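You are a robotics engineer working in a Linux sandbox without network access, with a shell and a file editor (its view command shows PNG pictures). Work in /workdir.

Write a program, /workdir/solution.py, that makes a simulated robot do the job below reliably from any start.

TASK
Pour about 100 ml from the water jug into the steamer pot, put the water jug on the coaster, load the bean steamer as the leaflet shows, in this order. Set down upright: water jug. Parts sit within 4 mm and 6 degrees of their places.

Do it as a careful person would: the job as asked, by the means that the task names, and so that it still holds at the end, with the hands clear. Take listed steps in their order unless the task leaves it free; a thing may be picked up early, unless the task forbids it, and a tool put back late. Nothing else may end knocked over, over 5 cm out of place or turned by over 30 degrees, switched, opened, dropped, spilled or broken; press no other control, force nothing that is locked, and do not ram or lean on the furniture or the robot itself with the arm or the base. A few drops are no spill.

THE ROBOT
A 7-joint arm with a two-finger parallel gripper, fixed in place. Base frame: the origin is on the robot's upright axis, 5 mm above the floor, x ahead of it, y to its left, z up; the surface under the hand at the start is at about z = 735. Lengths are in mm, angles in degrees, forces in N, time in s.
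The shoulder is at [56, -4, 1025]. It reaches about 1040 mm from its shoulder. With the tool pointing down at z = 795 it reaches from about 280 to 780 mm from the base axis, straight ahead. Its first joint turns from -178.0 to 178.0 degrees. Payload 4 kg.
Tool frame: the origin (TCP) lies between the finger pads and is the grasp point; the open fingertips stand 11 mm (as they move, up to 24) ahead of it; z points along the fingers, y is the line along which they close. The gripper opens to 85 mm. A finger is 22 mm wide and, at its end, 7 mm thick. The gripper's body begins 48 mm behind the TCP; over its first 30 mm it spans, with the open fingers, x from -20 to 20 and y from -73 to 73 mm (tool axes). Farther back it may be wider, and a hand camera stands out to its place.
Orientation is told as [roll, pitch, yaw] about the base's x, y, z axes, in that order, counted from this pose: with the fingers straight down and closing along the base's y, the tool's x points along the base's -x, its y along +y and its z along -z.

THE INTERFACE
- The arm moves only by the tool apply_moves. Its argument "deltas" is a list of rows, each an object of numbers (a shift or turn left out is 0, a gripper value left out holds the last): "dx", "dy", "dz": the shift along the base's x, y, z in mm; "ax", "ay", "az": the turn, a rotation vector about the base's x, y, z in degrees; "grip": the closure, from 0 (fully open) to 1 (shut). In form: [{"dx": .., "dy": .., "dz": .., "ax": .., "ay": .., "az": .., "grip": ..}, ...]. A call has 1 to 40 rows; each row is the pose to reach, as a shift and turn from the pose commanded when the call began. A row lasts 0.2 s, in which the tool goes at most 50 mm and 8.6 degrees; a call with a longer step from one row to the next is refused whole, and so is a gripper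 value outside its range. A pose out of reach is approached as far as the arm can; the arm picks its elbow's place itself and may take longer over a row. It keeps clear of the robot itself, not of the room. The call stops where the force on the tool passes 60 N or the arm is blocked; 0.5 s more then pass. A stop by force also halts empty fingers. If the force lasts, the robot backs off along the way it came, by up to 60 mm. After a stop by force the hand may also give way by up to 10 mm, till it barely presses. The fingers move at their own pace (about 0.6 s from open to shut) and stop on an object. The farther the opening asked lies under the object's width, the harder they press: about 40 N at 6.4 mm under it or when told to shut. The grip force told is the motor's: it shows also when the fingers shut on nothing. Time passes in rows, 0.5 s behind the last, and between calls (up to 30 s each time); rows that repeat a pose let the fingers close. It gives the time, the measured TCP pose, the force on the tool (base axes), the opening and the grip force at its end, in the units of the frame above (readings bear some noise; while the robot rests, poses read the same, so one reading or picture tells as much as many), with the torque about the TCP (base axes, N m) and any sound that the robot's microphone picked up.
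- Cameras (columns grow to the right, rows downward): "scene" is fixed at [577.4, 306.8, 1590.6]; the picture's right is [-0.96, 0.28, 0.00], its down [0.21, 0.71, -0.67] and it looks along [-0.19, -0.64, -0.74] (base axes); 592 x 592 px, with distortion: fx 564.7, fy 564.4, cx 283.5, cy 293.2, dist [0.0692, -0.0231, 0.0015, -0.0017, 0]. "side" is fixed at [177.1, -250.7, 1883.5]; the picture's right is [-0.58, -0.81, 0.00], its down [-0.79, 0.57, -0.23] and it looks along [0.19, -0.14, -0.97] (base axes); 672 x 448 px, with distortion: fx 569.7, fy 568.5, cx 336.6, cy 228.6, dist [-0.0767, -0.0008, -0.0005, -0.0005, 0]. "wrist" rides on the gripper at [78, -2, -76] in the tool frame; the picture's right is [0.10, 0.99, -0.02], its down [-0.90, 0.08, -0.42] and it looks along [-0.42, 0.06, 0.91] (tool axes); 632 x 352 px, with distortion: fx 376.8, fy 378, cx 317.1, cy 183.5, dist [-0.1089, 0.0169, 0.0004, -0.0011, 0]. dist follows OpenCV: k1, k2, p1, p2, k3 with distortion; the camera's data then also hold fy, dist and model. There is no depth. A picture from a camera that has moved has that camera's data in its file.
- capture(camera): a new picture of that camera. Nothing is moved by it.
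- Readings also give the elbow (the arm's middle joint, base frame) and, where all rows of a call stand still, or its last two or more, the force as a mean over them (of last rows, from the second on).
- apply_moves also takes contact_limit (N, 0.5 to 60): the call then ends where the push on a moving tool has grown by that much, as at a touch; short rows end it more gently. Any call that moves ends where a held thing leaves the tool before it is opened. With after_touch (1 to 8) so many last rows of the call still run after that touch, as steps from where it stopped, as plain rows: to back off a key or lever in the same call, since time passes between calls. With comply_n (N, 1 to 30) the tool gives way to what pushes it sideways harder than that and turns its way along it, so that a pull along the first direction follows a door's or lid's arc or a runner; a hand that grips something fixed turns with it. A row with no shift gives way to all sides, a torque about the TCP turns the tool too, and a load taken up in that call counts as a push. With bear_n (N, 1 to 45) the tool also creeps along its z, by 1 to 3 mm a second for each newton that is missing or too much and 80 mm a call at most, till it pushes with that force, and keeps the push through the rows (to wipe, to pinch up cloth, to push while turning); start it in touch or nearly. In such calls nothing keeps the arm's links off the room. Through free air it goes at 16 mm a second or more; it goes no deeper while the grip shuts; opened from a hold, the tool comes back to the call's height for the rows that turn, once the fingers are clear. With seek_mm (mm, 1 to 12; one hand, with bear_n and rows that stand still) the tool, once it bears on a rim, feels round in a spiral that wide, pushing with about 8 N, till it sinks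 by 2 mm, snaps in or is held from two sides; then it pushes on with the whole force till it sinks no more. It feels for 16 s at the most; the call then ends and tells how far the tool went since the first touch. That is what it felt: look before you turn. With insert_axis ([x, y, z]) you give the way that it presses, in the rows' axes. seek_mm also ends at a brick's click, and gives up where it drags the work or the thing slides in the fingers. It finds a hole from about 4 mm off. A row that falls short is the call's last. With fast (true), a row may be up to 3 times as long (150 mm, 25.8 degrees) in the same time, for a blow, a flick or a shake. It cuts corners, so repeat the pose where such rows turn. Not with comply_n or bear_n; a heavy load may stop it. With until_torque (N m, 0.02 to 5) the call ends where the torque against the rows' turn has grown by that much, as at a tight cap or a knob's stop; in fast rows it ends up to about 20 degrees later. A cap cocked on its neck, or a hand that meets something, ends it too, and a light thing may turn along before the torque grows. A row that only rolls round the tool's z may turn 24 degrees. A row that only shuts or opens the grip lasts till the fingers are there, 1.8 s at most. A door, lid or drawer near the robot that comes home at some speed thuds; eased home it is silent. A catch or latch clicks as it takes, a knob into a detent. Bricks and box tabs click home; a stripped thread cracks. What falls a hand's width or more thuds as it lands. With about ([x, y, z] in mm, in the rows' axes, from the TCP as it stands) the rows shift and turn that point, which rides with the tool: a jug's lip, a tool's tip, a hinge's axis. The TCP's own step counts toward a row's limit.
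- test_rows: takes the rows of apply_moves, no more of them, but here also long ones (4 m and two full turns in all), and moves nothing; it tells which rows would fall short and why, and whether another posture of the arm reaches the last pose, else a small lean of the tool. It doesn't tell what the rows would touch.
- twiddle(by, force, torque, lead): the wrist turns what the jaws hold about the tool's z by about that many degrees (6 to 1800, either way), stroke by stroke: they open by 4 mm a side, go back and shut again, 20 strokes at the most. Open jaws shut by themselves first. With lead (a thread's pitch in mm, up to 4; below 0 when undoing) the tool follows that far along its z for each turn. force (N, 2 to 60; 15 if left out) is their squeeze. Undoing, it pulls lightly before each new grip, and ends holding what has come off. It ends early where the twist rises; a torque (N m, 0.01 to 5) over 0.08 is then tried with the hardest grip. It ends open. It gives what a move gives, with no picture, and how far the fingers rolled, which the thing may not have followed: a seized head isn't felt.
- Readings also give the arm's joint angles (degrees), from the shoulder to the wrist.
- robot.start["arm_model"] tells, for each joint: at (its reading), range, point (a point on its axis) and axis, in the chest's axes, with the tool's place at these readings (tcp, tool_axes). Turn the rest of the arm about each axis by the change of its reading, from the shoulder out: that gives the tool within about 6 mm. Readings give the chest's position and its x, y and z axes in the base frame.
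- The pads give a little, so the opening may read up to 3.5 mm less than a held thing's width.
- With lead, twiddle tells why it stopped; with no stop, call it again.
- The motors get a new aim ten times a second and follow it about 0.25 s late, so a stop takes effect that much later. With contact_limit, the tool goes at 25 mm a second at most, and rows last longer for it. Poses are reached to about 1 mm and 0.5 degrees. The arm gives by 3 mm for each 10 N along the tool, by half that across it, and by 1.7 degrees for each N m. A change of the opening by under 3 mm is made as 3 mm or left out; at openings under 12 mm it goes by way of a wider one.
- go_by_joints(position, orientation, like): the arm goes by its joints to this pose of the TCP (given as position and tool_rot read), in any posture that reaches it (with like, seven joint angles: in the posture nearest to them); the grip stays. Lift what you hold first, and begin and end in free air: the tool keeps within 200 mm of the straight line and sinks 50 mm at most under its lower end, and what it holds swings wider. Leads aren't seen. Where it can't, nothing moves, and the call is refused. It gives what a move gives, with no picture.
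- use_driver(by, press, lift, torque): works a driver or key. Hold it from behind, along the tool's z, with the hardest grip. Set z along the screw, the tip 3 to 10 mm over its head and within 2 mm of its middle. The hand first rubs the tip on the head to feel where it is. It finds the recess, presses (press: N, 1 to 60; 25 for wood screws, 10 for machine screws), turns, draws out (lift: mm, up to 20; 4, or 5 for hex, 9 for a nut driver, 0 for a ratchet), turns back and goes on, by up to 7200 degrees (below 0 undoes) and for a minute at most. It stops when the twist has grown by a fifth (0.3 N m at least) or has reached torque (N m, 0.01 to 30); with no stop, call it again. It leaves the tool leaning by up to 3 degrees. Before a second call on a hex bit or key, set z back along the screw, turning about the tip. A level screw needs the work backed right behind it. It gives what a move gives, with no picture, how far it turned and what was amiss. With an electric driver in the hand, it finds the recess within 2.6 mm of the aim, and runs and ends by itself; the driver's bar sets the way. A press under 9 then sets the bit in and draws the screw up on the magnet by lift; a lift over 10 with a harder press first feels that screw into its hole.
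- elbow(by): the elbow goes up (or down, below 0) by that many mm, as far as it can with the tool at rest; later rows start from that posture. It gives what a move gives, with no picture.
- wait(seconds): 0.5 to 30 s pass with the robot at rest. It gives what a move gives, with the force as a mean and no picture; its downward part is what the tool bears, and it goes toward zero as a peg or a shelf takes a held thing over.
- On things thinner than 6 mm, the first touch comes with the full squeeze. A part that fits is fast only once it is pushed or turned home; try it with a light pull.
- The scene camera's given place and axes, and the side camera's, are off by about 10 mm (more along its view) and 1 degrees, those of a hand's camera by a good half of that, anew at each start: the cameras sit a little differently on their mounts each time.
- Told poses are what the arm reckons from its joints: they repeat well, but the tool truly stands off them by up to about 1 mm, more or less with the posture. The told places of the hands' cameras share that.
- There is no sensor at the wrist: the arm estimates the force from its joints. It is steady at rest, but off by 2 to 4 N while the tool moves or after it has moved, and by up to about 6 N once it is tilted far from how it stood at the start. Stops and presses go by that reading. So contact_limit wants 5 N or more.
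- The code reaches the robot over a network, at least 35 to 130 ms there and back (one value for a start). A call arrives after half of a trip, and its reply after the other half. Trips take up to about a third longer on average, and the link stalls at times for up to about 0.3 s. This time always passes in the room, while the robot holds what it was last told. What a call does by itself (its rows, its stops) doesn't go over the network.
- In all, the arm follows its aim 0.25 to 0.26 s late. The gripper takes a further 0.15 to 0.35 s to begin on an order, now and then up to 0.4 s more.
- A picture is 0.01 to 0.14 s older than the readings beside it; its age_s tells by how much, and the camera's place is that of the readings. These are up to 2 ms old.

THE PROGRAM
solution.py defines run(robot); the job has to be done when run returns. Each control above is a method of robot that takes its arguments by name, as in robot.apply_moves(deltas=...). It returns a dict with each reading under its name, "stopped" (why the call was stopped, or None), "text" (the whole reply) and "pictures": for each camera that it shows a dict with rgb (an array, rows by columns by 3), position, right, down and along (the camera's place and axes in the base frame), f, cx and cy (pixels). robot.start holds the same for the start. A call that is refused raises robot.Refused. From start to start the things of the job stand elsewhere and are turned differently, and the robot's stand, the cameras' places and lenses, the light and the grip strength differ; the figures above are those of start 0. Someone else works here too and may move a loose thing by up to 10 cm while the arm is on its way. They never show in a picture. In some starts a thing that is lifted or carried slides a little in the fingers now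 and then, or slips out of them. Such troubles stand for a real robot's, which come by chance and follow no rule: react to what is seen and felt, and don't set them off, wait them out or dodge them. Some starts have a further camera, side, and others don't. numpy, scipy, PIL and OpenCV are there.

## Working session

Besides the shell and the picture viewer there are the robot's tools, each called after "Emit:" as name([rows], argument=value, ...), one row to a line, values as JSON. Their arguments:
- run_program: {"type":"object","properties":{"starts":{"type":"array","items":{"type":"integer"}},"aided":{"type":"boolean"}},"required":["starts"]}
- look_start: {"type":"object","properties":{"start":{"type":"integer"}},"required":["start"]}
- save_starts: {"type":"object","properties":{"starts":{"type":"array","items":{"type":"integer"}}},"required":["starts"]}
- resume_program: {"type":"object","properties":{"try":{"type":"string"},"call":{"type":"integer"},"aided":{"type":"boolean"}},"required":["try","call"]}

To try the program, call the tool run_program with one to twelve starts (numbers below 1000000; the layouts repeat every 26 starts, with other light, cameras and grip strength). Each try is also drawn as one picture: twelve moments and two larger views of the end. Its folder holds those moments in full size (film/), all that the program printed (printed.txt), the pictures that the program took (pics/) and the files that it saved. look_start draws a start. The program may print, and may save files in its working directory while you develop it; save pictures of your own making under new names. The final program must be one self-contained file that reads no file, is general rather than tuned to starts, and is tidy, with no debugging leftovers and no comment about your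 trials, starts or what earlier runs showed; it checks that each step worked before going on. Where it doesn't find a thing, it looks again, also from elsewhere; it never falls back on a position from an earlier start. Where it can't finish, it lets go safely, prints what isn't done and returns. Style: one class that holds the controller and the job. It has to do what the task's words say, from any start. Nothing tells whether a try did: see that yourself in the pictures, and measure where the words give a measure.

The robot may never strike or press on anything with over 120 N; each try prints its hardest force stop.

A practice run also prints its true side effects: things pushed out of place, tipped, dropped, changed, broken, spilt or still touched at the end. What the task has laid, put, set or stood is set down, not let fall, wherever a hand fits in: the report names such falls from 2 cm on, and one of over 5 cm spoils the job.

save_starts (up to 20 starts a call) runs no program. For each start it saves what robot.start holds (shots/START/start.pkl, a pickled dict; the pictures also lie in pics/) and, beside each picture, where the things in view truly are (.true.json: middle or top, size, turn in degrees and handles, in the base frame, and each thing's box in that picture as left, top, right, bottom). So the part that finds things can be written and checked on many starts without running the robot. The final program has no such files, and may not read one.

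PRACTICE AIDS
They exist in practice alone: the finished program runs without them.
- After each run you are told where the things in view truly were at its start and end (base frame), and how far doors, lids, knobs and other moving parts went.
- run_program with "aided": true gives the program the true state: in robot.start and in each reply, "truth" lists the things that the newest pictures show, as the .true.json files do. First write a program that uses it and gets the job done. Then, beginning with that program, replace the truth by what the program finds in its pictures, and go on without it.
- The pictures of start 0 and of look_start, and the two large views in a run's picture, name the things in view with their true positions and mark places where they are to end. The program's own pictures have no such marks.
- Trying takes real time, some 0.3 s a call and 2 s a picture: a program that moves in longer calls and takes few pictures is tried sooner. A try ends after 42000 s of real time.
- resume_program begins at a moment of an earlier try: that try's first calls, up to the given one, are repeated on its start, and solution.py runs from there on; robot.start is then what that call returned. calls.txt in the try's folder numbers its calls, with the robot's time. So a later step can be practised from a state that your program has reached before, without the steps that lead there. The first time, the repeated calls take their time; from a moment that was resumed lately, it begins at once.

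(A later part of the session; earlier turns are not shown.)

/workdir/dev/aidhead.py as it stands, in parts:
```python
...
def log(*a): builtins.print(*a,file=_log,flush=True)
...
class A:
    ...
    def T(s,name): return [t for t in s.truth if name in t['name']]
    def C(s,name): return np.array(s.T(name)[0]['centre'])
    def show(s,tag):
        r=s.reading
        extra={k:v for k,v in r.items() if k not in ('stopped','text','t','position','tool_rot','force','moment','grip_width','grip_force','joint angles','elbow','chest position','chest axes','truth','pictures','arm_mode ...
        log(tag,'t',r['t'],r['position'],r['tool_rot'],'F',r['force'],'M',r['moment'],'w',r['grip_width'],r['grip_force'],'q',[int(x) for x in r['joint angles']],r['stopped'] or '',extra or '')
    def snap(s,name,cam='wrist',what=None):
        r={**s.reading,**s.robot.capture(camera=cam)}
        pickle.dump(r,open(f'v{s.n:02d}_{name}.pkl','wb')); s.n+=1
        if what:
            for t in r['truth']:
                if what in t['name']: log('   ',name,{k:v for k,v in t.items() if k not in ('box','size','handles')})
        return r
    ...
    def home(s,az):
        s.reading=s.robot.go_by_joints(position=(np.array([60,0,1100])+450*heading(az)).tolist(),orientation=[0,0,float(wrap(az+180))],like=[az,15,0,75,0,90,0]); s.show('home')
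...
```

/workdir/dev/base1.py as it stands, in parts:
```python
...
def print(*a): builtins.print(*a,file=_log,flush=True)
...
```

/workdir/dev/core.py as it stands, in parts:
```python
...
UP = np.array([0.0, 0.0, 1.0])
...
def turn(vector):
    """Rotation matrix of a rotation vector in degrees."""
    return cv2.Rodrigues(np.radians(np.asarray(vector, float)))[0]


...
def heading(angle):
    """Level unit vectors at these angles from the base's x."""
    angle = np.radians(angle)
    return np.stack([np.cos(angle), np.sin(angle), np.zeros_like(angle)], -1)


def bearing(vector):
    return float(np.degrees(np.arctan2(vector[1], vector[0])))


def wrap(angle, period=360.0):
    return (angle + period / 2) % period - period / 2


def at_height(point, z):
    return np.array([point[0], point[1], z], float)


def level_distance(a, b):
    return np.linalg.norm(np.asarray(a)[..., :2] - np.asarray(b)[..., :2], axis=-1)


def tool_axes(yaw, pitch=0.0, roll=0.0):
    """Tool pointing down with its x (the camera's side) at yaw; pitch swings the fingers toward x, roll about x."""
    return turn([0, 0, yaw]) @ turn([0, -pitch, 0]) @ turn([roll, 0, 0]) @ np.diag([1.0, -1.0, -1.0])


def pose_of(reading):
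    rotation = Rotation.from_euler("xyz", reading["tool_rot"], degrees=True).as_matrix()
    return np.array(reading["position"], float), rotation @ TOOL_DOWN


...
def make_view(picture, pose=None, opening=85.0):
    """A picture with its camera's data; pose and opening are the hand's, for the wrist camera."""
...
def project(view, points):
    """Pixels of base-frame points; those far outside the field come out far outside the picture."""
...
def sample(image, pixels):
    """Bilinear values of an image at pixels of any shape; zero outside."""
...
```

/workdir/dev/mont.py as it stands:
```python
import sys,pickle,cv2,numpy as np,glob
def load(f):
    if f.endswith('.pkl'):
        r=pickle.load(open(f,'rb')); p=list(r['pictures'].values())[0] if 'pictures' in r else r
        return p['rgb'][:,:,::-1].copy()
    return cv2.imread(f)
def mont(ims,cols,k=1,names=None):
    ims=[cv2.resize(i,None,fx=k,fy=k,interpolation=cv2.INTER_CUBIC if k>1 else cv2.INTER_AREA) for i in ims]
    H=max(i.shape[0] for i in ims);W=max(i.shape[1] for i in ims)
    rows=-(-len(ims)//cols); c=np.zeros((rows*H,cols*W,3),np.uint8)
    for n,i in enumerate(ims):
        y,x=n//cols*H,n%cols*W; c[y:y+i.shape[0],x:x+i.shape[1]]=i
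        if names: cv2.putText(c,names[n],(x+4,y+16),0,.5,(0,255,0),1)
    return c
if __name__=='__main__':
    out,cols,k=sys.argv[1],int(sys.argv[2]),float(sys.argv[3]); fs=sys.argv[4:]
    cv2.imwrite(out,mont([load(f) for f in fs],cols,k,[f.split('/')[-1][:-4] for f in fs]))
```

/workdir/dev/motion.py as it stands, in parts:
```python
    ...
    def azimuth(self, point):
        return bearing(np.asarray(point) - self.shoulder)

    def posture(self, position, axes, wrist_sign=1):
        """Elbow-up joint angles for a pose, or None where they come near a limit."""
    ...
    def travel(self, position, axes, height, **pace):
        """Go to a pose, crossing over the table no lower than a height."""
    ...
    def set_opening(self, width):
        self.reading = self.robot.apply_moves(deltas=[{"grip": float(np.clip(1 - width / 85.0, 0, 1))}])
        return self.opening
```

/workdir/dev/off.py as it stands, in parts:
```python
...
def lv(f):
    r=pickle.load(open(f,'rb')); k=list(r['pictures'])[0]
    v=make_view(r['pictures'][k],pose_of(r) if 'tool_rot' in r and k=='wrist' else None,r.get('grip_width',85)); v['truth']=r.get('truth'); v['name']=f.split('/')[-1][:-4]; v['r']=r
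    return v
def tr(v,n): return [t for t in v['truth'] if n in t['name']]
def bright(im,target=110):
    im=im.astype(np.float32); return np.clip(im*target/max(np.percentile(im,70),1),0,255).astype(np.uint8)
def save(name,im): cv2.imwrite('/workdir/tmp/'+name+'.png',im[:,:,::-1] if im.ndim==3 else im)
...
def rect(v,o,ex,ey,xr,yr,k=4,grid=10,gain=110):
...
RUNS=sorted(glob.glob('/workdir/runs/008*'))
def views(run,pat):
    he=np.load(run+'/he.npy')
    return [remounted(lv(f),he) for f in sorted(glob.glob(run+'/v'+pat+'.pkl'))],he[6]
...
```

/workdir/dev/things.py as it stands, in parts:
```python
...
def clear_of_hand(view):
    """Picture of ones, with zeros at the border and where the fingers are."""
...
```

View /workdir/tmp/a.png

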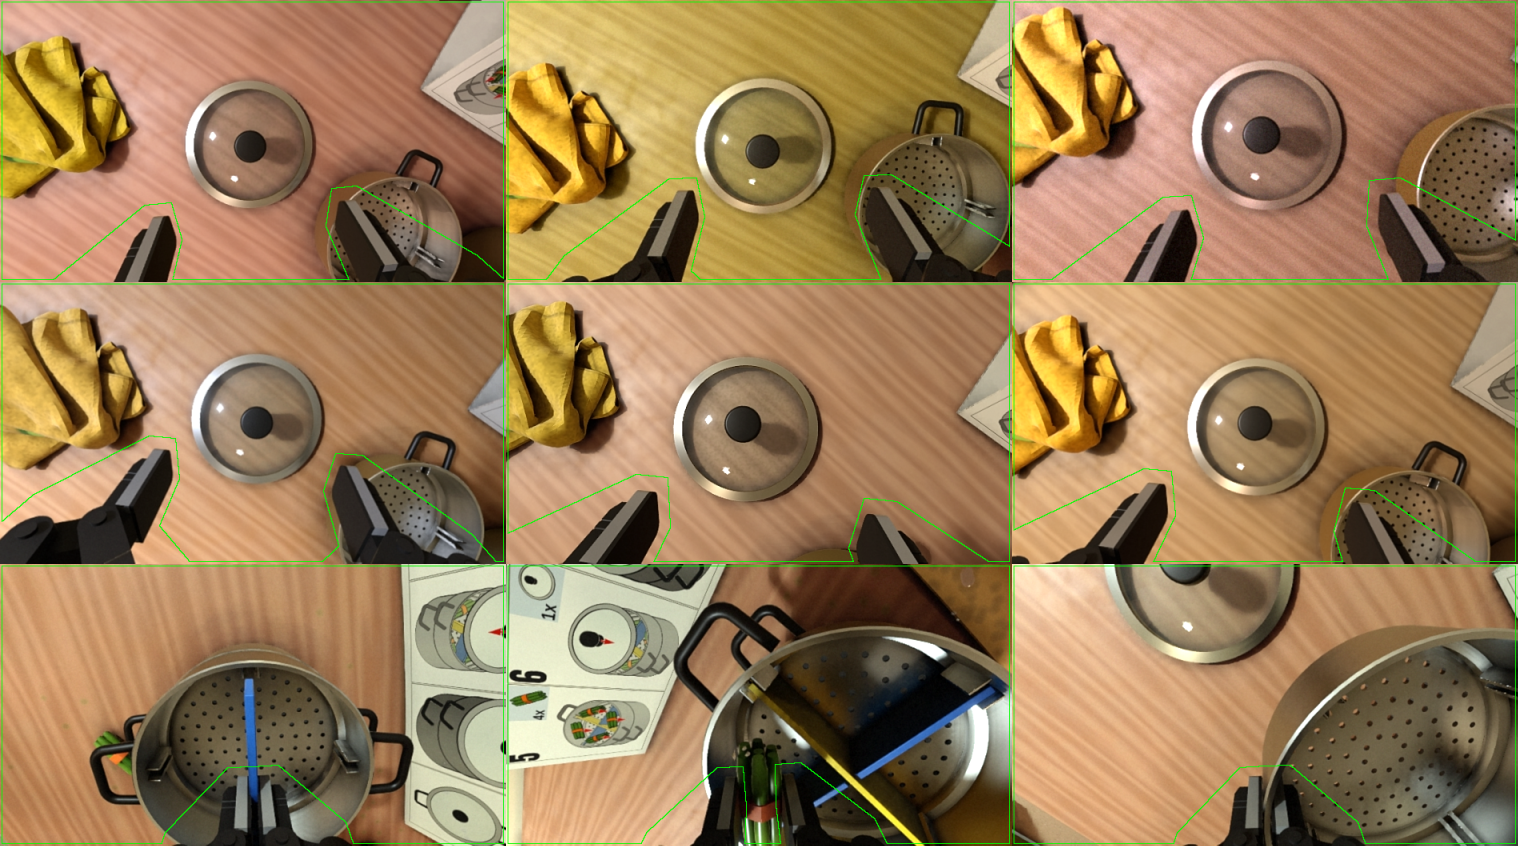

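```bash
cd /workdir && sed -i 's/(17, half + 30, tip - 45)/(15, half + 18, tip - 45)/; s/(21, 25 + half, -62)/(21, 30 + half, -55)/' dev/things.py && cat >> dev/things.py <<'E'


def level_grid(middle, half, step):
    """Points of a level square round a middle; rows run along y, columns along x."""
    ticks = np.arange(-int(half / step), int(half / step) + 1) * step
    x, y = np.meshgrid(ticks, ticks)
    return np.stack([x, y, np.zeros_like(x)], -1) + middle


def seen_at(view, points):
    """Log colours of points, and whether they are in sight."""
    pixels = project(view, points)
    return sample(view["tone"], pixels), sample(clear_of_hand(view), pixels) > 0.99


def correlate(image, kernel):
    return cv2.filter2D(image.astype(np.float32), -1, kernel.astype(np.float32), borderType=cv2.BORDER_CONSTANT)


def ring_score(views, grid, radius):
    """For each grid point as a middle, how much of a level circle is followed by edges."""
    step = grid[0, 1, 0] - grid[0, 0, 0]
    offsets = level_grid(np.zeros(3), radius + 4 * step, step)
    angle = np.arctan2(offsets[..., 1], offsets[..., 0])
    ring = np.exp(-0.5 * ((np.linalg.norm(offsets, axis=-1) - radius) / step) ** 2)
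    ring /= ring.sum()
    total = shown = 0.0
    for view in views:
        tone, clear = seen_at(view, grid)
        clear = ndimage.binary_erosion(clear, np.ones((3, 3)))
        gx, gy = cv2.Sobel(tone, -1, 1, 0) / 8, cv2.Sobel(tone, -1, 0, 1) / 8
        weight = clear / ((gx * gx + gy * gy).sum(2) + 0.003)
        total += correlate((gx * gx - gy * gy).sum(2) * weight, ring * np.cos(2 * angle))
        total += correlate((2 * gx * gy).sum(2) * weight, ring * np.sin(2 * angle))
        shown += correlate(clear, ring)
    return total / np.maximum(shown, 0.9)


def disc_contrast(views, grid, radius, mix):
    """For each grid point as a middle, by how much a mix of log colours is higher in a disc than round it."""
    step = grid[0, 1, 0] - grid[0, 0, 0]
    distance = np.linalg.norm(level_grid(np.zeros(3), radius + 12, step), axis=-1)
    total = shown = 0.0
    for view in views:
        tone, clear = seen_at(view, grid)
        total, shown = total + (tone @ np.array(mix)) * clear, shown + clear
    means, enough = [], True
    for area in (distance < radius - 2, np.abs(distance - radius - 8) < 4):
        share = correlate(shown, area / area.sum())
        means.append(correlate(total, area / area.sum()) / np.maximum(share, 1e-3))
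        enough &= share > 0.5
    return (means[0] - means[1]) * enough


def best_places(score, grid, least, apart=30.0):
    """The grid points where a score peaks above a least value, the best first."""
    size = 2 * int(apart / (grid[0, 1, 0] - grid[0, 0, 0])) + 1
    peaks = (score == ndimage.maximum_filter(score, size)) & (score > least)
    return list(grid[peaks][np.argsort(-score[peaks])])


def pot_score(views, grid):
    return ring_score(views, grid + 70 * UP, 80.5)


def lid_score(views, grid):
    knob = np.clip(disc_contrast(views, grid + 54 * UP, 16, [-1 / 3] * 3), -0.2, 0.4)
    return (ring_score(views, grid + 9 * UP, 83) + ring_score(views, grid + 11 * UP, 72) + knob) / 2


def coaster_score(views, grid):
    return ring_score(views, grid + 6 * UP, 48) + np.minimum(disc_contrast(views, grid + 6 * UP, 48, [1, -1, 0]), 0.4)


def jug_score(views, grid):
    blue = disc_contrast(views, grid + 70 * UP, 40, [-1, 0, 1])
    return ring_score(views, grid + 95 * UP, 39) + np.minimum(blue, 0.5)
E
cat > tmp/d.py <<'E'
import sys;sys.path.insert(0,'dev')
from off import *
import time
for run in RUNS:
    S,z=views(run,'*survey');T=sum([v['truth'] for v in S],[])
    c=lambda n:np.array([t for t in T if n in t['name']][0]['centre'])
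    grid=level_grid(at_height(c('pot'),z),600,2.0);o=run[-2:];t0=time.time()
    for n,f in(('pot',pot_score),('lid',lid_score),('coaster',coaster_score),('jug',jug_score)):
        s=f(S,grid);P=best_places(s,grid,0.05)[:3]
        o+=f' | {n} '+' '.join(f"{s[(grid==p).all(-1)][0]:.2f}@{level_distance(p,c(n)):.0f}" for p in P)
    print(o,round(time.time()-t0,1))
E
python3 tmp/d.py
```

```text
15 | pot 0.80@4 0.59@196 0.44@347 | lid 0.85@4 0.50@416 0.43@525 | coaster 1.28@2 0.58@993 0.40@629 | jug 0.87@12 0.56@940 0.50@225 2.2
26 | pot 0.85@2 0.59@208 0.40@367 | lid 0.75@12 0.48@244 0.46@203 | coaster 1.28@0 0.56@977 0.49@700 | jug 1.10@10 0.58@1064 0.52@174 2.1
27 | pot 0.82@3 0.64@178 0.41@350 | lid 0.83@14 0.45@228 0.43@409 | coaster 1.23@1 0.50@962 0.45@710 | jug 0.75@12 0.51@200 0.47@949 2.1
28 | pot 0.83@2 0.63@190 0.45@350 | lid 0.87@1 0.49@415 0.40@221 | coaster 1.23@0 0.40@956 0.38@769 | jug 1.03@13 0.54@353 0.52@229 2.2
30 | pot 0.80@0 0.59@217 0.46@372 | lid 0.83@11 0.51@435 0.45@218 | coaster 1.25@1 0.59@965 0.41@790 | jug 0.83@13 0.50@189 0.49@468 2.1
31 | pot 0.82@2 0.64@195 0.44@345 | lid 0.83@13 0.49@405 0.42@201 | coaster 1.14@1 0.44@961 0.41@727 | jug 0.81@12 0.61@434 0.55@935 2.1
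32 | pot 0.84@2 0.58@204 0.52@368 | lid 0.90@13 0.56@435 0.43@218 | coaster 1.05@1 0.60@977 0.45@782 | jug 1.00@13 0.56@947 0.52@380 2.1
33 | pot 0.86@2 0.66@208 0.42@394 | lid 0.91@13 0.53@432 0.44@507 | coaster 1.22@1 0.43@616 0.42@804 | jug 1.04@13 0.63@228 0.62@350 2.1
34 | pot 0.88@2 0.63@177 0.40@370 | lid 0.87@11 0.46@416 0.40@656 | coaster 1.23@0 0.50@955 0.45@320 | jug 1.13@12 0.63@183 0.63@200 2.2
35 | pot 0.84@2 0.57@188 0.46@377 | lid 0.89@14 0.56@439 0.46@240 | coaster 1.24@1 0.68@940 0.47@771 | jug 0.76@9 0.52@924 0.50@225 2.1
36 | pot 0.83@0 0.56@198 0.41@384 | lid 0.87@13 0.54@433 0.50@235 | coaster 1.24@1 0.59@974 0.42@235 | jug 1.03@12 0.55@941 0.55@180 2.0
37 | pot 0.85@2 0.61@179 0.36@343 | lid 0.85@13 0.44@630 0.42@232 | coaster 1.22@2 0.71@995 0.40@790 | jug 1.06@13 0.69@241 0.64@182 2.0
```

```bash
cd /workdir && cat >> dev/things.py <<'E'


def edge_score(views, points, across):
    """Mean strength, from 0 to 1, of the edges between points + across and points - across."""
    total = shown = 0.0
    for view in views:
        (outer, inner), clear = seen_at(view, np.stack([points + across, points - across]))
        step, clear = np.linalg.norm(outer - inner, axis=-1), clear.all(0)
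        total, shown = total + (clear * step / (step + 0.3)).sum(-1), shown + clear.sum(-1)
    return total / np.maximum(shown, 0.5 * points.shape[-2])


def line_score(views, points, across, sign):
    """Like edge_score, for a line that is lighter (sign 1) or darker (-1) than both of its sides."""
    total = shown = 0.0
    for view in views:
        tone, clear = seen_at(view, np.stack([points, points + across, points - across]))
        steps, clear = sign * (tone[0] - tone[1:]).mean(-1), clear.all(0)
        total, shown = total + (clear * (steps / (np.abs(steps) + 0.3)).mean(0)).sum(-1), shown + clear.sum(-1)
    return total / np.maximum(shown, 0.5 * points.shape[-2])


def climb(score, start, steps):
    """The nearest peak of a score, and its height."""
    start = np.asarray(start, float)
    simplex = np.vstack([start, start + np.diag(np.broadcast_to(steps, start.shape))])
    found = optimize.minimize(lambda x: -score(x), start, method="Nelder-Mead",
                              options={"initial_simplex": simplex, "xatol": 0.03, "fatol": 1e-4})
    return found.x, -found.fun
E
cat > tmp/d.py <<'E'
import sys;sys.path.insert(0,'dev')
from off import *
N=heading(np.arange(0,360,3.))
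ims=[]
for name,rs,zs in (('lid',np.arange(5,90,.5),np.arange(62,-2,-.5)),('pot',np.arange(5,90,.5),np.arange(76,-2,-.5)),('basket',np.arange(5,90,.5),np.arange(66,-2,-.5)),('jug',np.arange(5,90,.5),np.arange(100,-2,-.5))):
    M=0
    for run in RUNS[:4]+RUNS[5:8]:
        V,z=views(run,'*');V=[v for v in V if tr(v,name)]
        t=tr(V[0],name)[0];c=at_height(t['centre'],z)
        if name=='jug': c=c-12*heading(t['yaw'])
        V=[v for v in V if np.linalg.norm(v['origin']-c)<420]
        M=M+np.array([edge_score(V,c+h*UP+rs[:,None,None]*N,0.7*N) for h in zs])
    im=cv2.resize((255*(M-M.min())/(M.max()-M.min())).astype(np.uint8),None,fx=4,fy=4,interpolation=cv2.INTER_NEAREST);im=cv2.applyColorMap(im,cv2.COLORMAP_TURBO)[:,:,::-1].copy()
    pk=np.argwhere((M==ndimage.maximum_filter(M,7))&(M>np.percentile(M,90)))
    print(name,[(float(rs[j]),float(zs[i]),round(float(M[i,j])/7,2)) for i,j in pk])
    ims.append(im)
save('a',mont(ims,2,.8))
E
python3 tmp/d.py
```

```text
lid [(17.5, 56.0, 0.68), (18.0, 32.0, 0.44), (14.5, 27.0, 0.42), (72.0, 12.0, 0.51), (83.5, 8.0, 0.57), (75.0, -1.5, 0.35)]
pot [(77.5, 69.5, 0.61), (82.0, 68.5, 0.61), (78.5, 65.0, 0.61), (72.5, 57.5, 0.27), (67.5, 52.0, 0.26), (73.0, 11.5, 0.28), (79.0, 3.5, 0.35)]
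basket [(79.0, 60.0, 0.53), (82.5, 59.5, 0.57), (68.5, 27.0, 0.37), (69.5, 22.5, 0.36), (78.5, 15.0, 0.32), (73.0, 12.5, 0.42), (81.0, 9.5, 0.37), (69.5, 6.0, 0.31), (12.5, 4.0, 0.31), (15.5, 4.0, 0.31), (36.5, 4.0, 0.33), (39.5, 4.0, 0.32), (48.5, 4.0, 0.32), (51.5, 4.0, 0.31), (63.5, 4.0, 0.32), (61.0, 3.5, 0.33), (74.5, 3.5, 0.35), (71.5, 2.5, 0.31), (76.5, -1.5, 0.36)]
jug [(40.0, 95.0, 0.4), (43.5, 71.5, 0.22), (45.5, 58.5, 0.2), (39.0, 52.5, 0.19), (34.0, 39.0, 0.3), (36.5, 13.5, 0.24), (35.0, 9.5, 0.24)]
```

View /workdir/tmp/a.png

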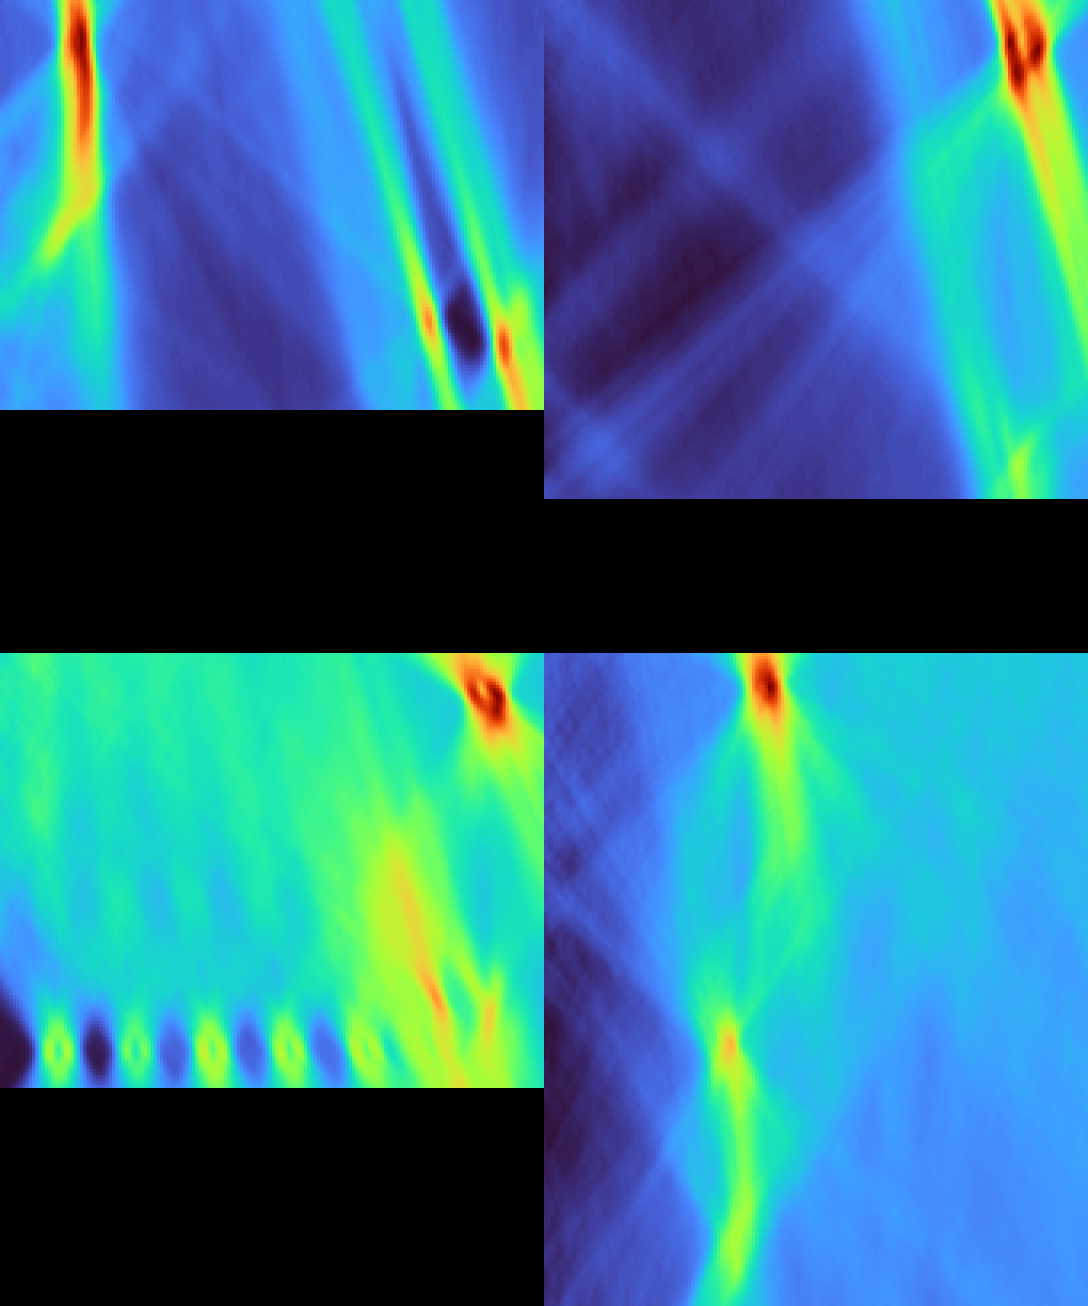

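```bash
cd /workdir && cat > tmp/d.py <<'E'
import sys;sys.path.insert(0,'dev')
from off import *
def U(w,L,h,h0=None):
    s=np.linspace(88,L-7,10);t=np.linspace(-w+7,w-7,12)
    P=[(x,sg*w,h) for x in s for sg in(1,-1)]+[(L,y,h) for y in t];A=[(0,1,0)]*20+[(1,0,0)]*12
    P=np.array(P);A=np.array(A,float);return np.vstack([P,P*[-1,-1,1]]),np.vstack([A,A])
for name in ('pot','basket'):
    for run in RUNS[:4]:
        V,z=views(run,'*');V=[v for v in V if tr(v,name)]
        t=tr(V[0],name)[0];c=at_height(t['centre'],z);V=[v for v in V if np.linalg.norm(v['origin']-c)<520];R=turn([0,0,t['yaw']+90])
        def sc(x):
            P,A=U(*x);return line_score(V,P@R.T+c,4.5*A@R.T,-1)
        print(name,climb(sc,[22,115,55],2))
a=[];b=[]
for run in RUNS[:6]:
    V,z=views(run,'*div');T=tr(V[0],'divider');c=np.mean([t['centre'] for t in T],0);y=T[0]['yaw']
    y=bearing(c)+wrap(y-bearing(c),180)
    a.append(rect(V[0],at_height(c,z+48),heading(y-90),heading(y),(-60,60),(-100,100),2,0))
    b.append(rect(V[1],at_height(c,z+48),heading(y-90),heading(y),(-60,60),(-100,100),2,0))
    print([(t['name'],t['yaw']) for t in T])
save('a',np.vstack([mont(a,6),mont(b,6)]))
E
python3 tmp/d.py
```

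```text
pot (array([ 19.72, 111.86,  54.22]), np.float64(0.4278565510315928))
pot (array([ 22.24, 111.42,  55.98]), np.float64(0.5307348366551752))
pot (array([ 22.21, 111.41,  56.13]), np.float64(0.60332277086046))
pot (array([ 22.48, 111.5 ,  55.54]), np.float64(0.6216757909912718))
basket (array([ 21.73, 113.74,  42.91]), np.float64(0.5310382735257768))
basket (array([ 21.33, 113.73,  43.17]), np.float64(0.5048415312069452))
basket (array([ 20.58, 114.54,  62.23]), np.float64(0.0932417718398361))
basket (array([ 22.59, 112.  ,  46.64]), np.float64(0.5868888839812686))
[('steamer divider', 170.0), ('steamer divider', 170.0)]
[('steamer divider', 150.0), ('steamer divider', 150.0)]
[('steamer divider', -174.0), ('steamer divider', 173.0)]
[('steamer divider', 148.0), ('steamer divider', 132.0)]
[('steamer divider', 170.0), ('steamer divider', 170.0)]
[('steamer divider', -41.0), ('steamer divider', 123.0)]
```

View /workdir/tmp/a.png

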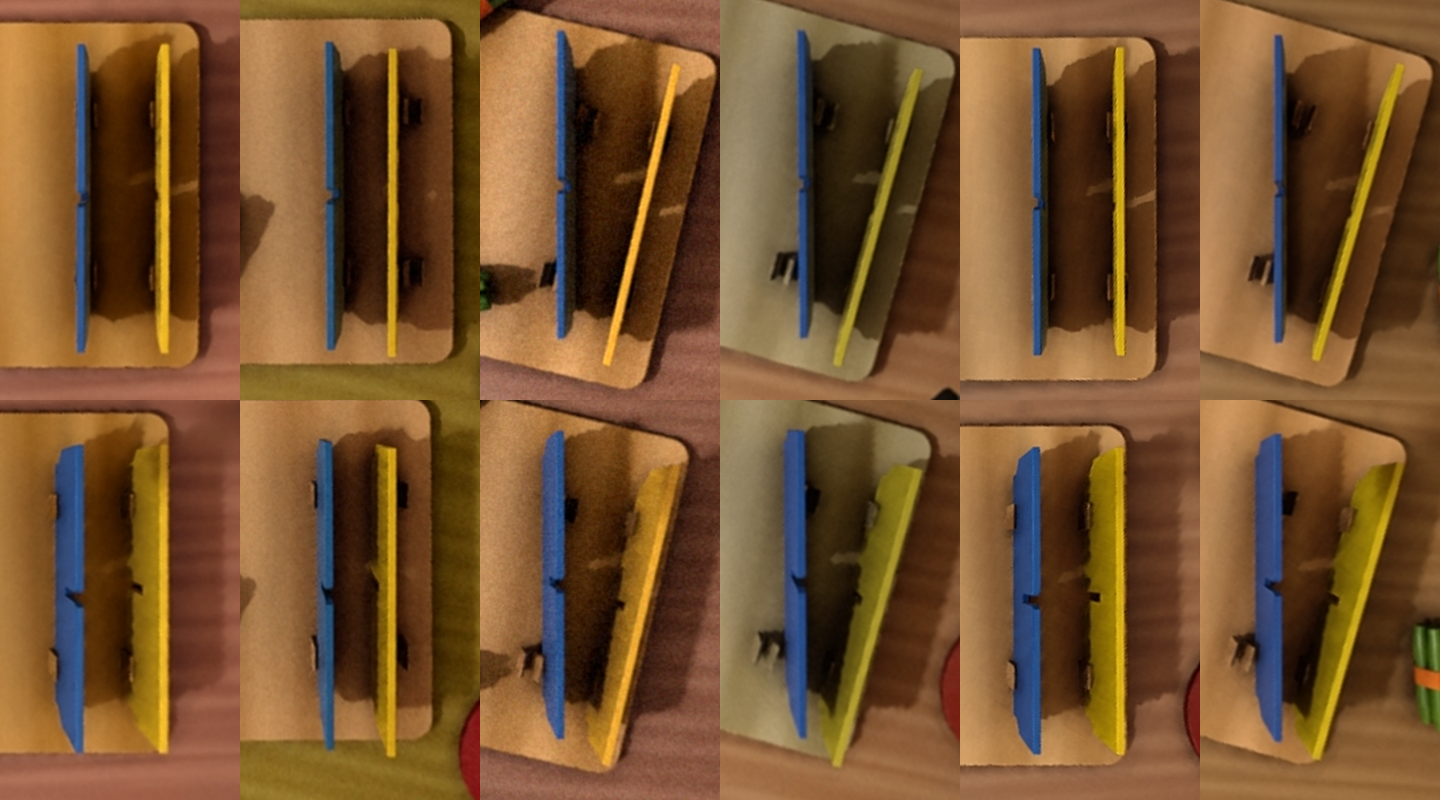

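```bash
cd /workdir && cat > tmp/d.py <<'E'
import sys;sys.path.insert(0,'dev')
from off import *
ims=[]
for k in range(16):
    T={}
    for f in glob.glob(f'shots/{k}/pics/*.true.json'):
        d=json.load(open(f));d=d if isinstance(d,list) else d.get('things',d)
        for t in d: T[(t['name'],tuple(t.get('centre',t.get('top',[0]))))]=t
    T=list(T.values())
    if k==0: print([(t['name'],t.get('size'),t.get('tilt')) for t in T])
    L=[t for t in T if 'leaflet' in t['name']][0];c=np.array(L['centre']);y=bearing(c)+wrap(L['yaw']+90-bearing(c),180)
    R=turn([0,0,90-y]);s=.26
    px=lambda p:tuple(np.round((((R@(at_height(p,0)-at_height(c,0)))[:2])*[1,-1]+[680,130])*s).astype(int).tolist())
    im=np.full((290,380,3),255,np.uint8);cv2.rectangle(im,(0,0),(379,289),(0,0,0))
    for t in T:
        if 'size' not in t: continue
        a,b=t['size'][:2];p=np.array(t['centre']);n=t['name']
        col=(0,150,0) if 'bundle' in n else (255,0,0) if 'coaster' in n else (0,0,255) if 'jug' in n else (0,0,0)
        if any(w in n for w in('pot','basket','lid','coaster','jug')):
            cv2.circle(im,px(p-12*heading(t['yaw'])*('jug' in n)),int(min(a,b)/2*s),col)
            if 'jug' in n: cv2.line(im,px(p),px(p+59*heading(t['yaw'])),col,2)
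            if b>200: cv2.line(im,px(p-120*heading(t['yaw']+90)),px(p+120*heading(t['yaw']+90)),col)
        else: cv2.polylines(im,[np.array([px(p+i*a/2*heading(t['yaw'])+j*b/2*heading(t['yaw']+90)) for i,j in((1,1),(1,-1),(-1,-1),(-1,1))])],True,col)
    cv2.circle(im,px([60,0]),5,(255,0,255),-1);cv2.circle(im,px([60,0]),int(730*s),(255,150,255));cv2.line(im,px([60,0]),px([200,0]),(255,0,255))
    ims.append(im)
save('a',mont(ims,4,1,[str(k) for k in range(16)]))
E
python3 tmp/d.py
```

```text
[('water jug', [118.0, 80.0, 95.0], 0), ('steamer pot', [164.0, 238.0, 70.0], 0), ('coaster', [96.0, 96.0, 6.0], 0), ('steamer basket', [164.0, 240.0, 60.0], 0), ('steamer lid', [166.0, 166.0, 56.0], 0), ('steamer divider', [154.0, 4.0, 40.0], 0), ('steamer divider', [154.0, 4.0, 40.0], 0), ('green bean bundle', [60.0, 25.0, 23.0], 0), ('green bean bundle', [60.0, 25.0, 23.0], 0), ('green bean bundle', [60.0, 25.0, 23.0], 120), ('green bean bundle', [60.0, 25.0, 23.0], 0)]Traceback (most recent call last):
  File "/workdir/tmp/d.py", line 11, in <module>
    L=[t for t in T if 'leaflet' in t['name']][0];c=np.array(L['centre']);y=bearing(c)+wrap(L['yaw']+90-bearing(c),180)
      ~~~~~~~~~~~~~~~~~~~~~~~~~~~~~~~~~~~~~~~~^^^
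IndexError: list index out of range
```

View /workdir/tmp/a.png

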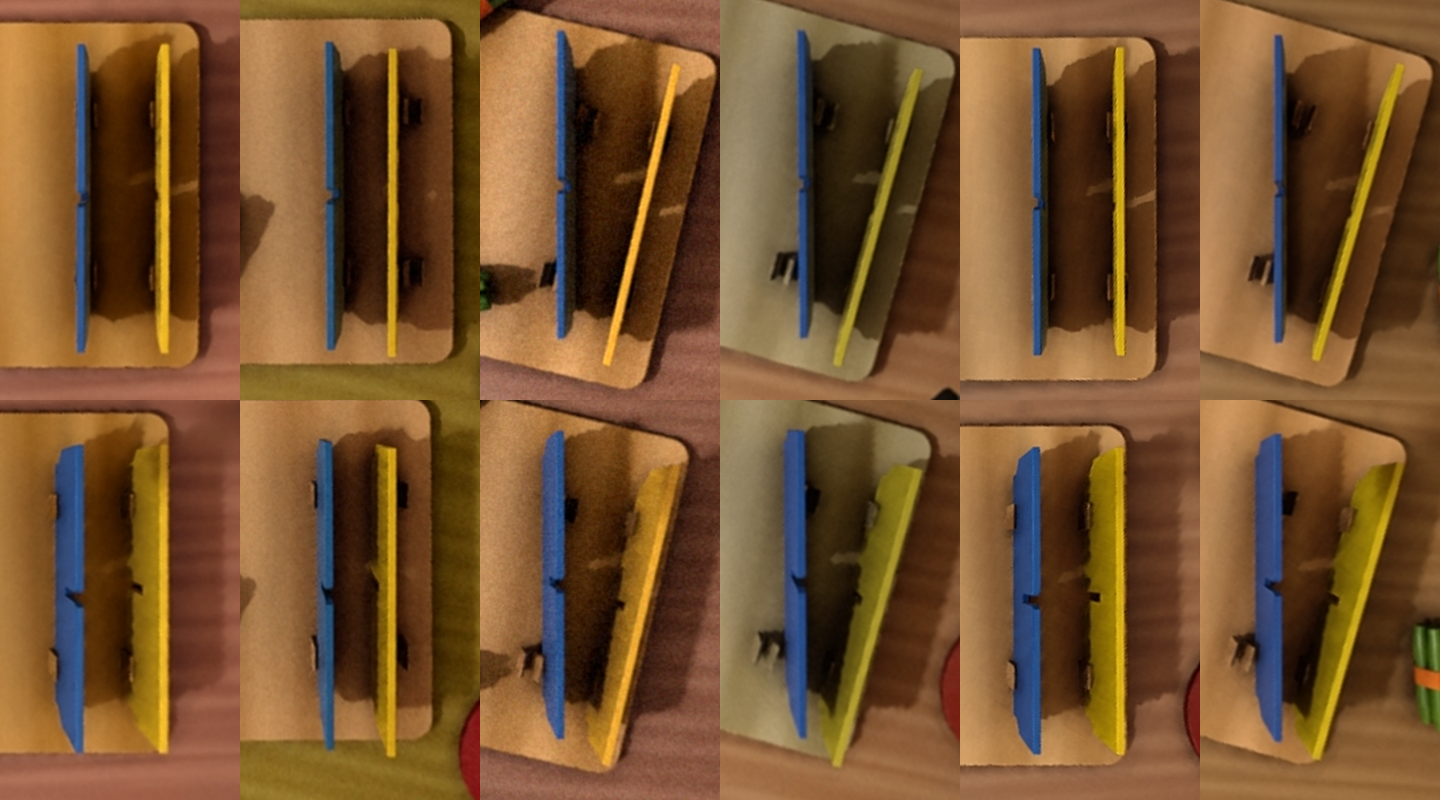

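```bash
cd /workdir && cat > tmp/d.py <<'E'
import sys;sys.path.insert(0,'dev')
from off import *
ims=[]
for run in RUNS:
    S,z=views(run,'*survey');T=sum([v['truth'] for v in S],[])
    c=lambda n:np.array([t for t in T if n in t['name']][0]['centre'])
    y=bearing(c('jug')-c('lid'));ex,ey=heading(y),heading(y+90);o=at_height(c('pot'),z);k=2.6
    P=o+np.arange(-550,750,k)[None,:,None]*ex+np.arange(400,-560,-k)[:,None,None]*ey
    im=np.zeros(P.shape);best=np.full(P.shape[:2],1e9)
    for v in S:
        t,cl=seen_at(v,P);d=level_distance(P,v['origin']);m=cl&(d<best);im[m]=np.exp(t[m])-12;best[m]=d[m]
    im=bright(im,130);sh=np.array([60,0,z])-o;px=lambda p:(int((p@ex+550)/k),int((400-p@ey)/k))
    cv2.circle(im,px(sh),5,(255,0,255),-1);cv2.circle(im,px(sh),int(730/k),(255,0,255))
    ims.append(im)
save('a',mont(ims,3,1,[r[-2:] for r in RUNS]))
E
python3 tmp/d.py && echo ok
```

```text
ok
```

View /workdir/tmp/a.png

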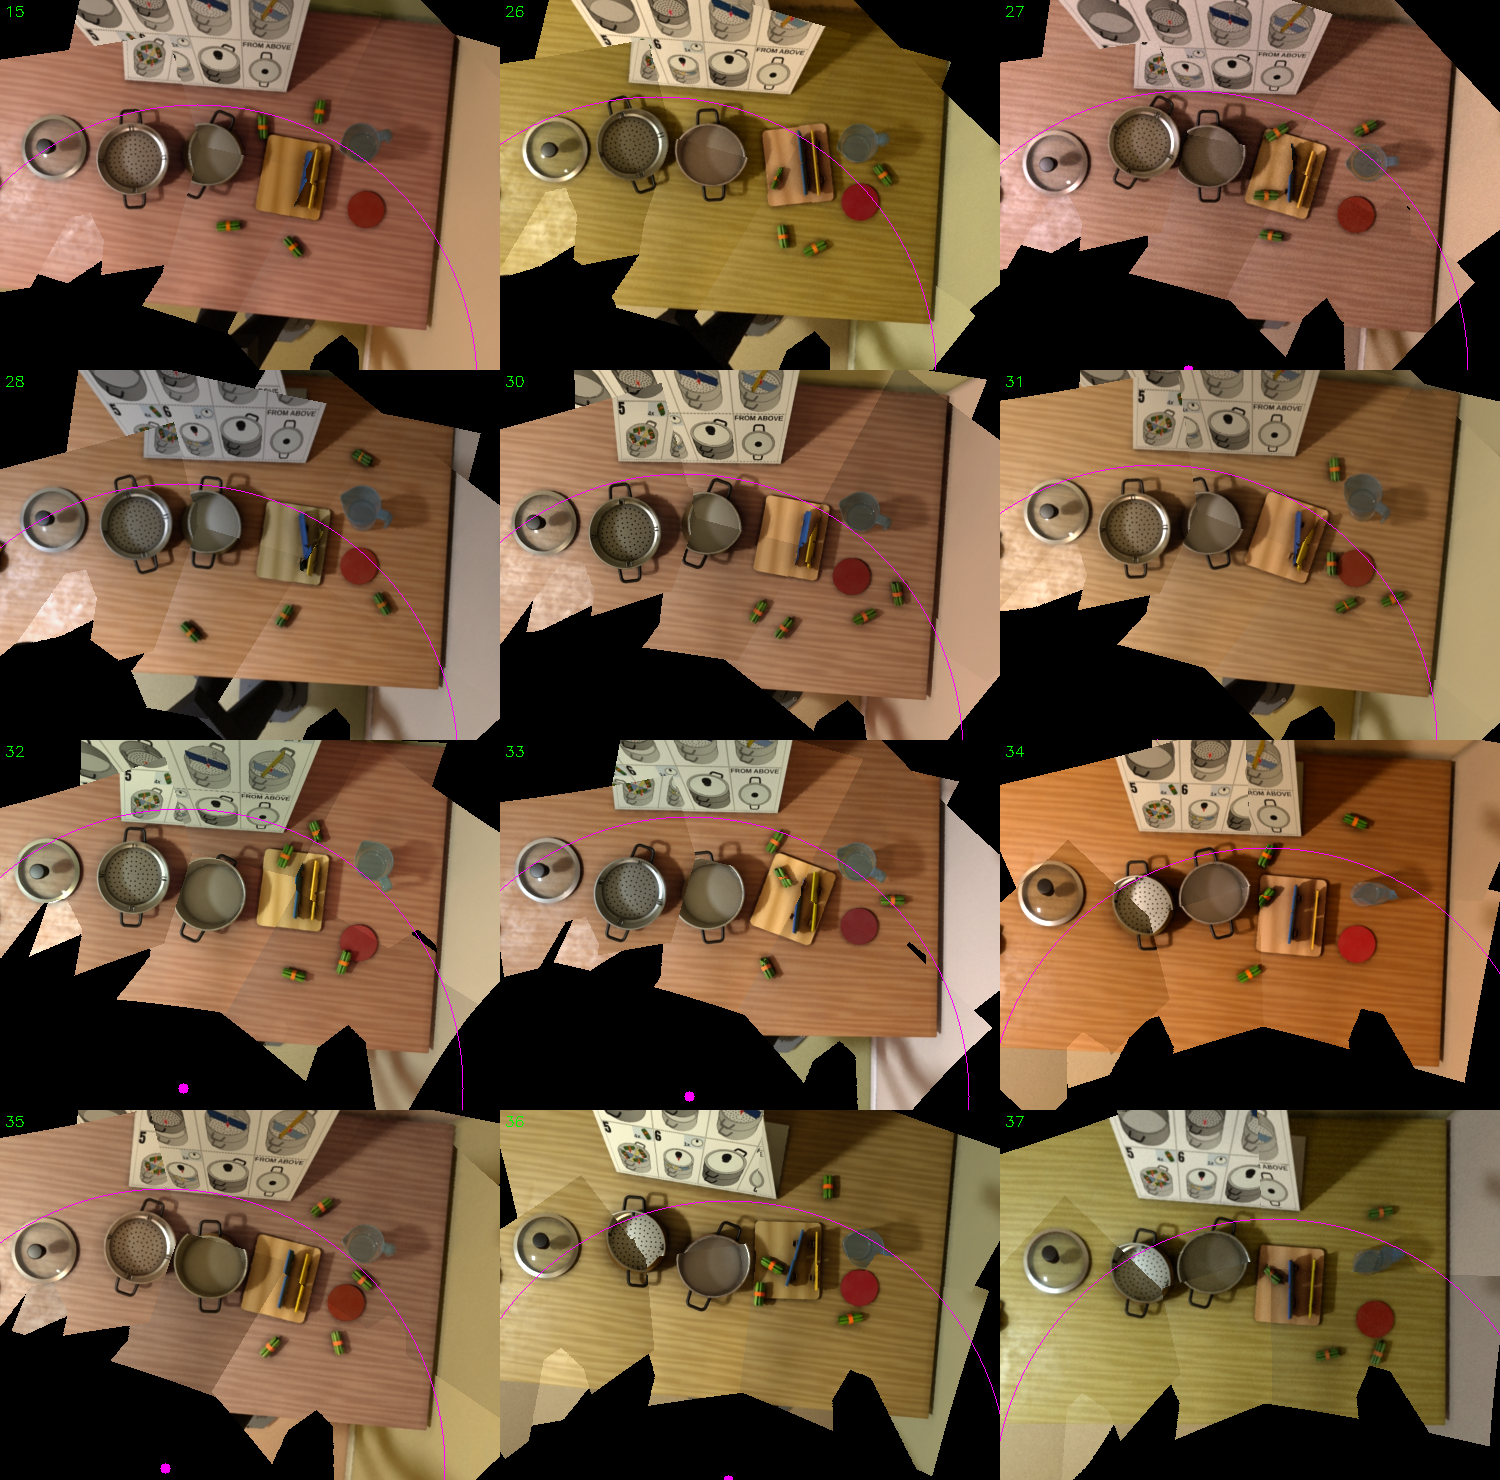

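```bash
cd /workdir && cat > dev/run6.py <<'E'

def run(robot):
    b=A(robot); pot=b.C('pot'); az=b.azimuth(pot); b.home(az)
    sc=make_view(robot.start['pictures']['scene']); p=at_height(b.shoulder+520*heading(az),900)
    d=bearing(sc['origin']-p); log(d,az,sc['origin'])
    for k,(y,o) in enumerate(((d+90,85),(d,85),(d,28),(d-90,28),(d+180,28))):
        R=tool_axes(y)
        if b.posture(p,R) is None: continue
        b.travel(p,R,900); b.set_opening(o); b.snap('h%d'%k,'scene'); b.show('h')
    log(robot.start['arm_model'])
E
cat dev/core.py dev/aidhead.py dev/motion.py dev/run6.py > solution.py
python3 - <<'E'
import pickle,numpy as np
for k in range(16):
    r=pickle.load(open(f'/workdir/shots/{k}/start.pkl','rb'));p=r['pictures']['scene'];w=r['pictures']['wrist']
    print(k,np.round(p['position']),np.round(p['along'],2),p['f'],p['rgb'].shape[:2],np.round(r['position']),w['rgb'].shape[:2],w['f'])
E
```

```text
0 [ 577.  307. 1591.] [-0.19 -0.64 -0.74] 564.7 (592, 592) [ 291. -239. 1173.] (352, 632) 376.8
1 [-220.  868. 1649.] [ 0.53 -0.58 -0.62] 806.9 (592, 592) [ 375.  -27. 1140.] (352, 632) 300.1
2 [ 624.  240. 1735.] [-0.23 -0.53 -0.82] 562.3 (592, 592) [ 123. -406. 1122.] (352, 632) 376.7
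3 [ 356.  550. 1693.] [ 0.18 -0.56 -0.81] 519.9 (592, 592) [ 374.  -47. 1162.] (352, 632) 288.0
4 [ 248.  735. 1495.] [ 0.27 -0.72 -0.64] 607.4 (592, 592) [ 285. -246. 1130.] (352, 632) 310.8
5 [ 512.  427. 1479.] [-0.16 -0.75 -0.64] 552.5 (592, 592) [ 330. -275. 1103.] (352, 632) 361.0
6 [  40.  582. 1610.] [ 0.46 -0.55 -0.7 ] 615.1 (592, 592) [ 442. -129. 1124.] (352, 632) 330.6
7 [  68.  768. 1899.] [ 0.31 -0.59 -0.74] 793.9 (592, 592) [ 164. -338. 1145.] (352, 632) 310.0
8 [ 112. -333. 1615.] [ 0.51  0.28 -0.81] 635.7 (592, 592) [ 457.   54. 1106.] (352, 632) 301.6
9 [ -34.  958. 1654.] [ 0.36 -0.73 -0.58] 791.0 (592, 592) [ 458.   36. 1089.] (352, 632) 314.2
10 [  50.  773. 1547.] [ 0.45 -0.55 -0.7 ] 581.8 (592, 592) [ 347. -146. 1179.] (352, 632) 349.7
11 [ 246.  950. 1449.] [ 0.3  -0.74 -0.6 ] 625.7 (592, 592) [ 326. -324. 1099.] (352, 632) 298.5
12 [ -10.  521. 1477.] [ 0.57 -0.55 -0.62] 544.8 (592, 592) [ 316. -302. 1134.] (352, 632) 326.4
13 [ 221.  732. 1936.] [ 0.21 -0.6  -0.78] 746.8 (592, 592) [ 358. -288. 1171.] (352, 632) 333.2
14 [ 477.  376. 1495.] [-0.13 -0.74 -0.66] 545.2 (592, 592) [   8. -431. 1089.] (352, 632) 327.8
15 [  84. -458. 1677.] [ 0.48  0.29 -0.83] 609.9 (592, 592) [ 456.   60. 1084.] (352, 632) 279.9
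```

Emit:
run_program(starts=[12], aided=true)

```text
start 12: the program ran to its end; ended at 39 s after 19 calls; force stops 0; side effects: none; picture: runs/009_start12/film.png
truly, at the start (base frame, mm): water jug middle [637.0, -487.0, 784.0], turned -91.0 degrees; steamer pot middle [630.0, -86.0, 772.0], turned -85.0 degrees; coaster middle [496.0, -454.0, 740.0], turned -84.0 degrees; steamer basket middle [604.0, 102.0, 767.0], turned -86.0 degrees; steamer lid middle [639.0, 340.0, 765.0], turned -84.0 degrees; steamer divider middle [558.0, -300.0, 765.0], turned -175.0 degrees; steamer divider middle [562.0, -342.0, 765.0], turned -175.0 degrees; green bean bundle middle [463.0, -223.0, 756.0], turned -13.0 degrees; green bean bundle middle [774.0, -345.0, 748.0], turned -10.0 degrees; green bean bundle middle [343.0, -246.0, 748.0], turned -100.0 degrees; green bean bundle middle [684.0, -225.0, 748.0], turned -1.0 degrees
truly, at the end (base frame, mm): water jug middle [637.0, -487.0, 784.0], turned -91.0 degrees; steamer pot middle [630.0, -86.0, 772.0], turned -85.0 degrees; coaster middle [496.0, -454.0, 740.0], turned -84.0 degrees; steamer basket middle [604.0, 102.0, 767.0], turned -86.0 degrees; steamer lid middle [639.0, 340.0, 765.0], turned -84.0 degrees; steamer divider middle [558.0, -300.0, 765.0], turned -175.0 degrees; steamer divider middle [562.0, -342.0, 765.0], turned -175.0 degrees; green bean bundle middle [463.0, -223.0, 756.0], turned -13.0 degrees; green bean bundle middle [774.0, -345.0, 748.0], turned -10.0 degrees; green bean bundle middle [343.0, -246.0, 748.0], turned -100.0 degrees; green bean bundle middle [684.0, -225.0, 748.0], turned -1.0 degrees; small cutting board middle [556.0, -280.0, 748.0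], turned -85.0 degrees; leaflet middle [886.0, -101.0, 869.0], turned -93.0 degrees
```

```bash
cd /workdir && tail -1 runs/009_start12/log.txt; cat > tmp/d.py <<'E'
import sys;sys.path.insert(0,'dev')
from off import *
ims=[];ns=[]
for f in sorted(glob.glob('runs/009_start12/v*.pkl')):
    v=lv(f);p,R=pose_of(v['r']);d=R.T@(v['origin']-p);print(v['name'],d)
    ex=R[:,0] if abs(d[1])>abs(d[0]) else R[:,1]
    ims.append(rect(v,p,ex,-R[:,2],(-120,120),(-40,340),1.55,20,150));ns.append(v['name'])
save('a',mont(ims,4,1,ns))
E
python3 tmp/d.py
```

```text
{'at': [-30.84, 11.29, 24.46, 78.32, -4.61, 91.41, -125.19], 'range': [[-175.0, 175.0], [-126.0, 126.0], [-175.0, 175.0], [2.0, 145.0], [-175.0, 175.0], [-117.0, 117.0], [-175.0, 175.0]], 'point': [[60.0, 0.0, -128.4], [57.2, -4.6, 0.0], [89.3, -31.2, 206.3], [129.9, -48.6, 412.1], [255.3, -215.2, 416.6], [316.6, -301.6, 419.2], [316.6, -301.4, 251.7]], 'axis': [[0.0, 0.0, 1.0], [0.5126, 0.8586, 0.0], [-0.168, 0.1003, -0.9807], [0.8152, 0.5735, -0.081], [-0.5768, 0.8165, -0.0241], [0.8168, 0.577, -0.0006], [0.0008, -0.0001, 1.0]], 'slides': [False, False, False, False, False, False, False], 'tcp': [316.5, -301.4, 109.7], 'tool_axes': [[-1.0, -0.0009, 0.0008], [-0.0009, 1.0, 0.0001], [-0.0008, 0.0001, -1.0]]}
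v00_h0 [  -1.31  832.65 -582.93]
v01_h1 [ 835.78   -2.18 -577.61]
v02_h2 [ 835.78   -2.18 -577.61]
v03_h3 [   0.91 -838.79 -573.88]
v04_h4 [-837.07    6.49 -576.22]
```

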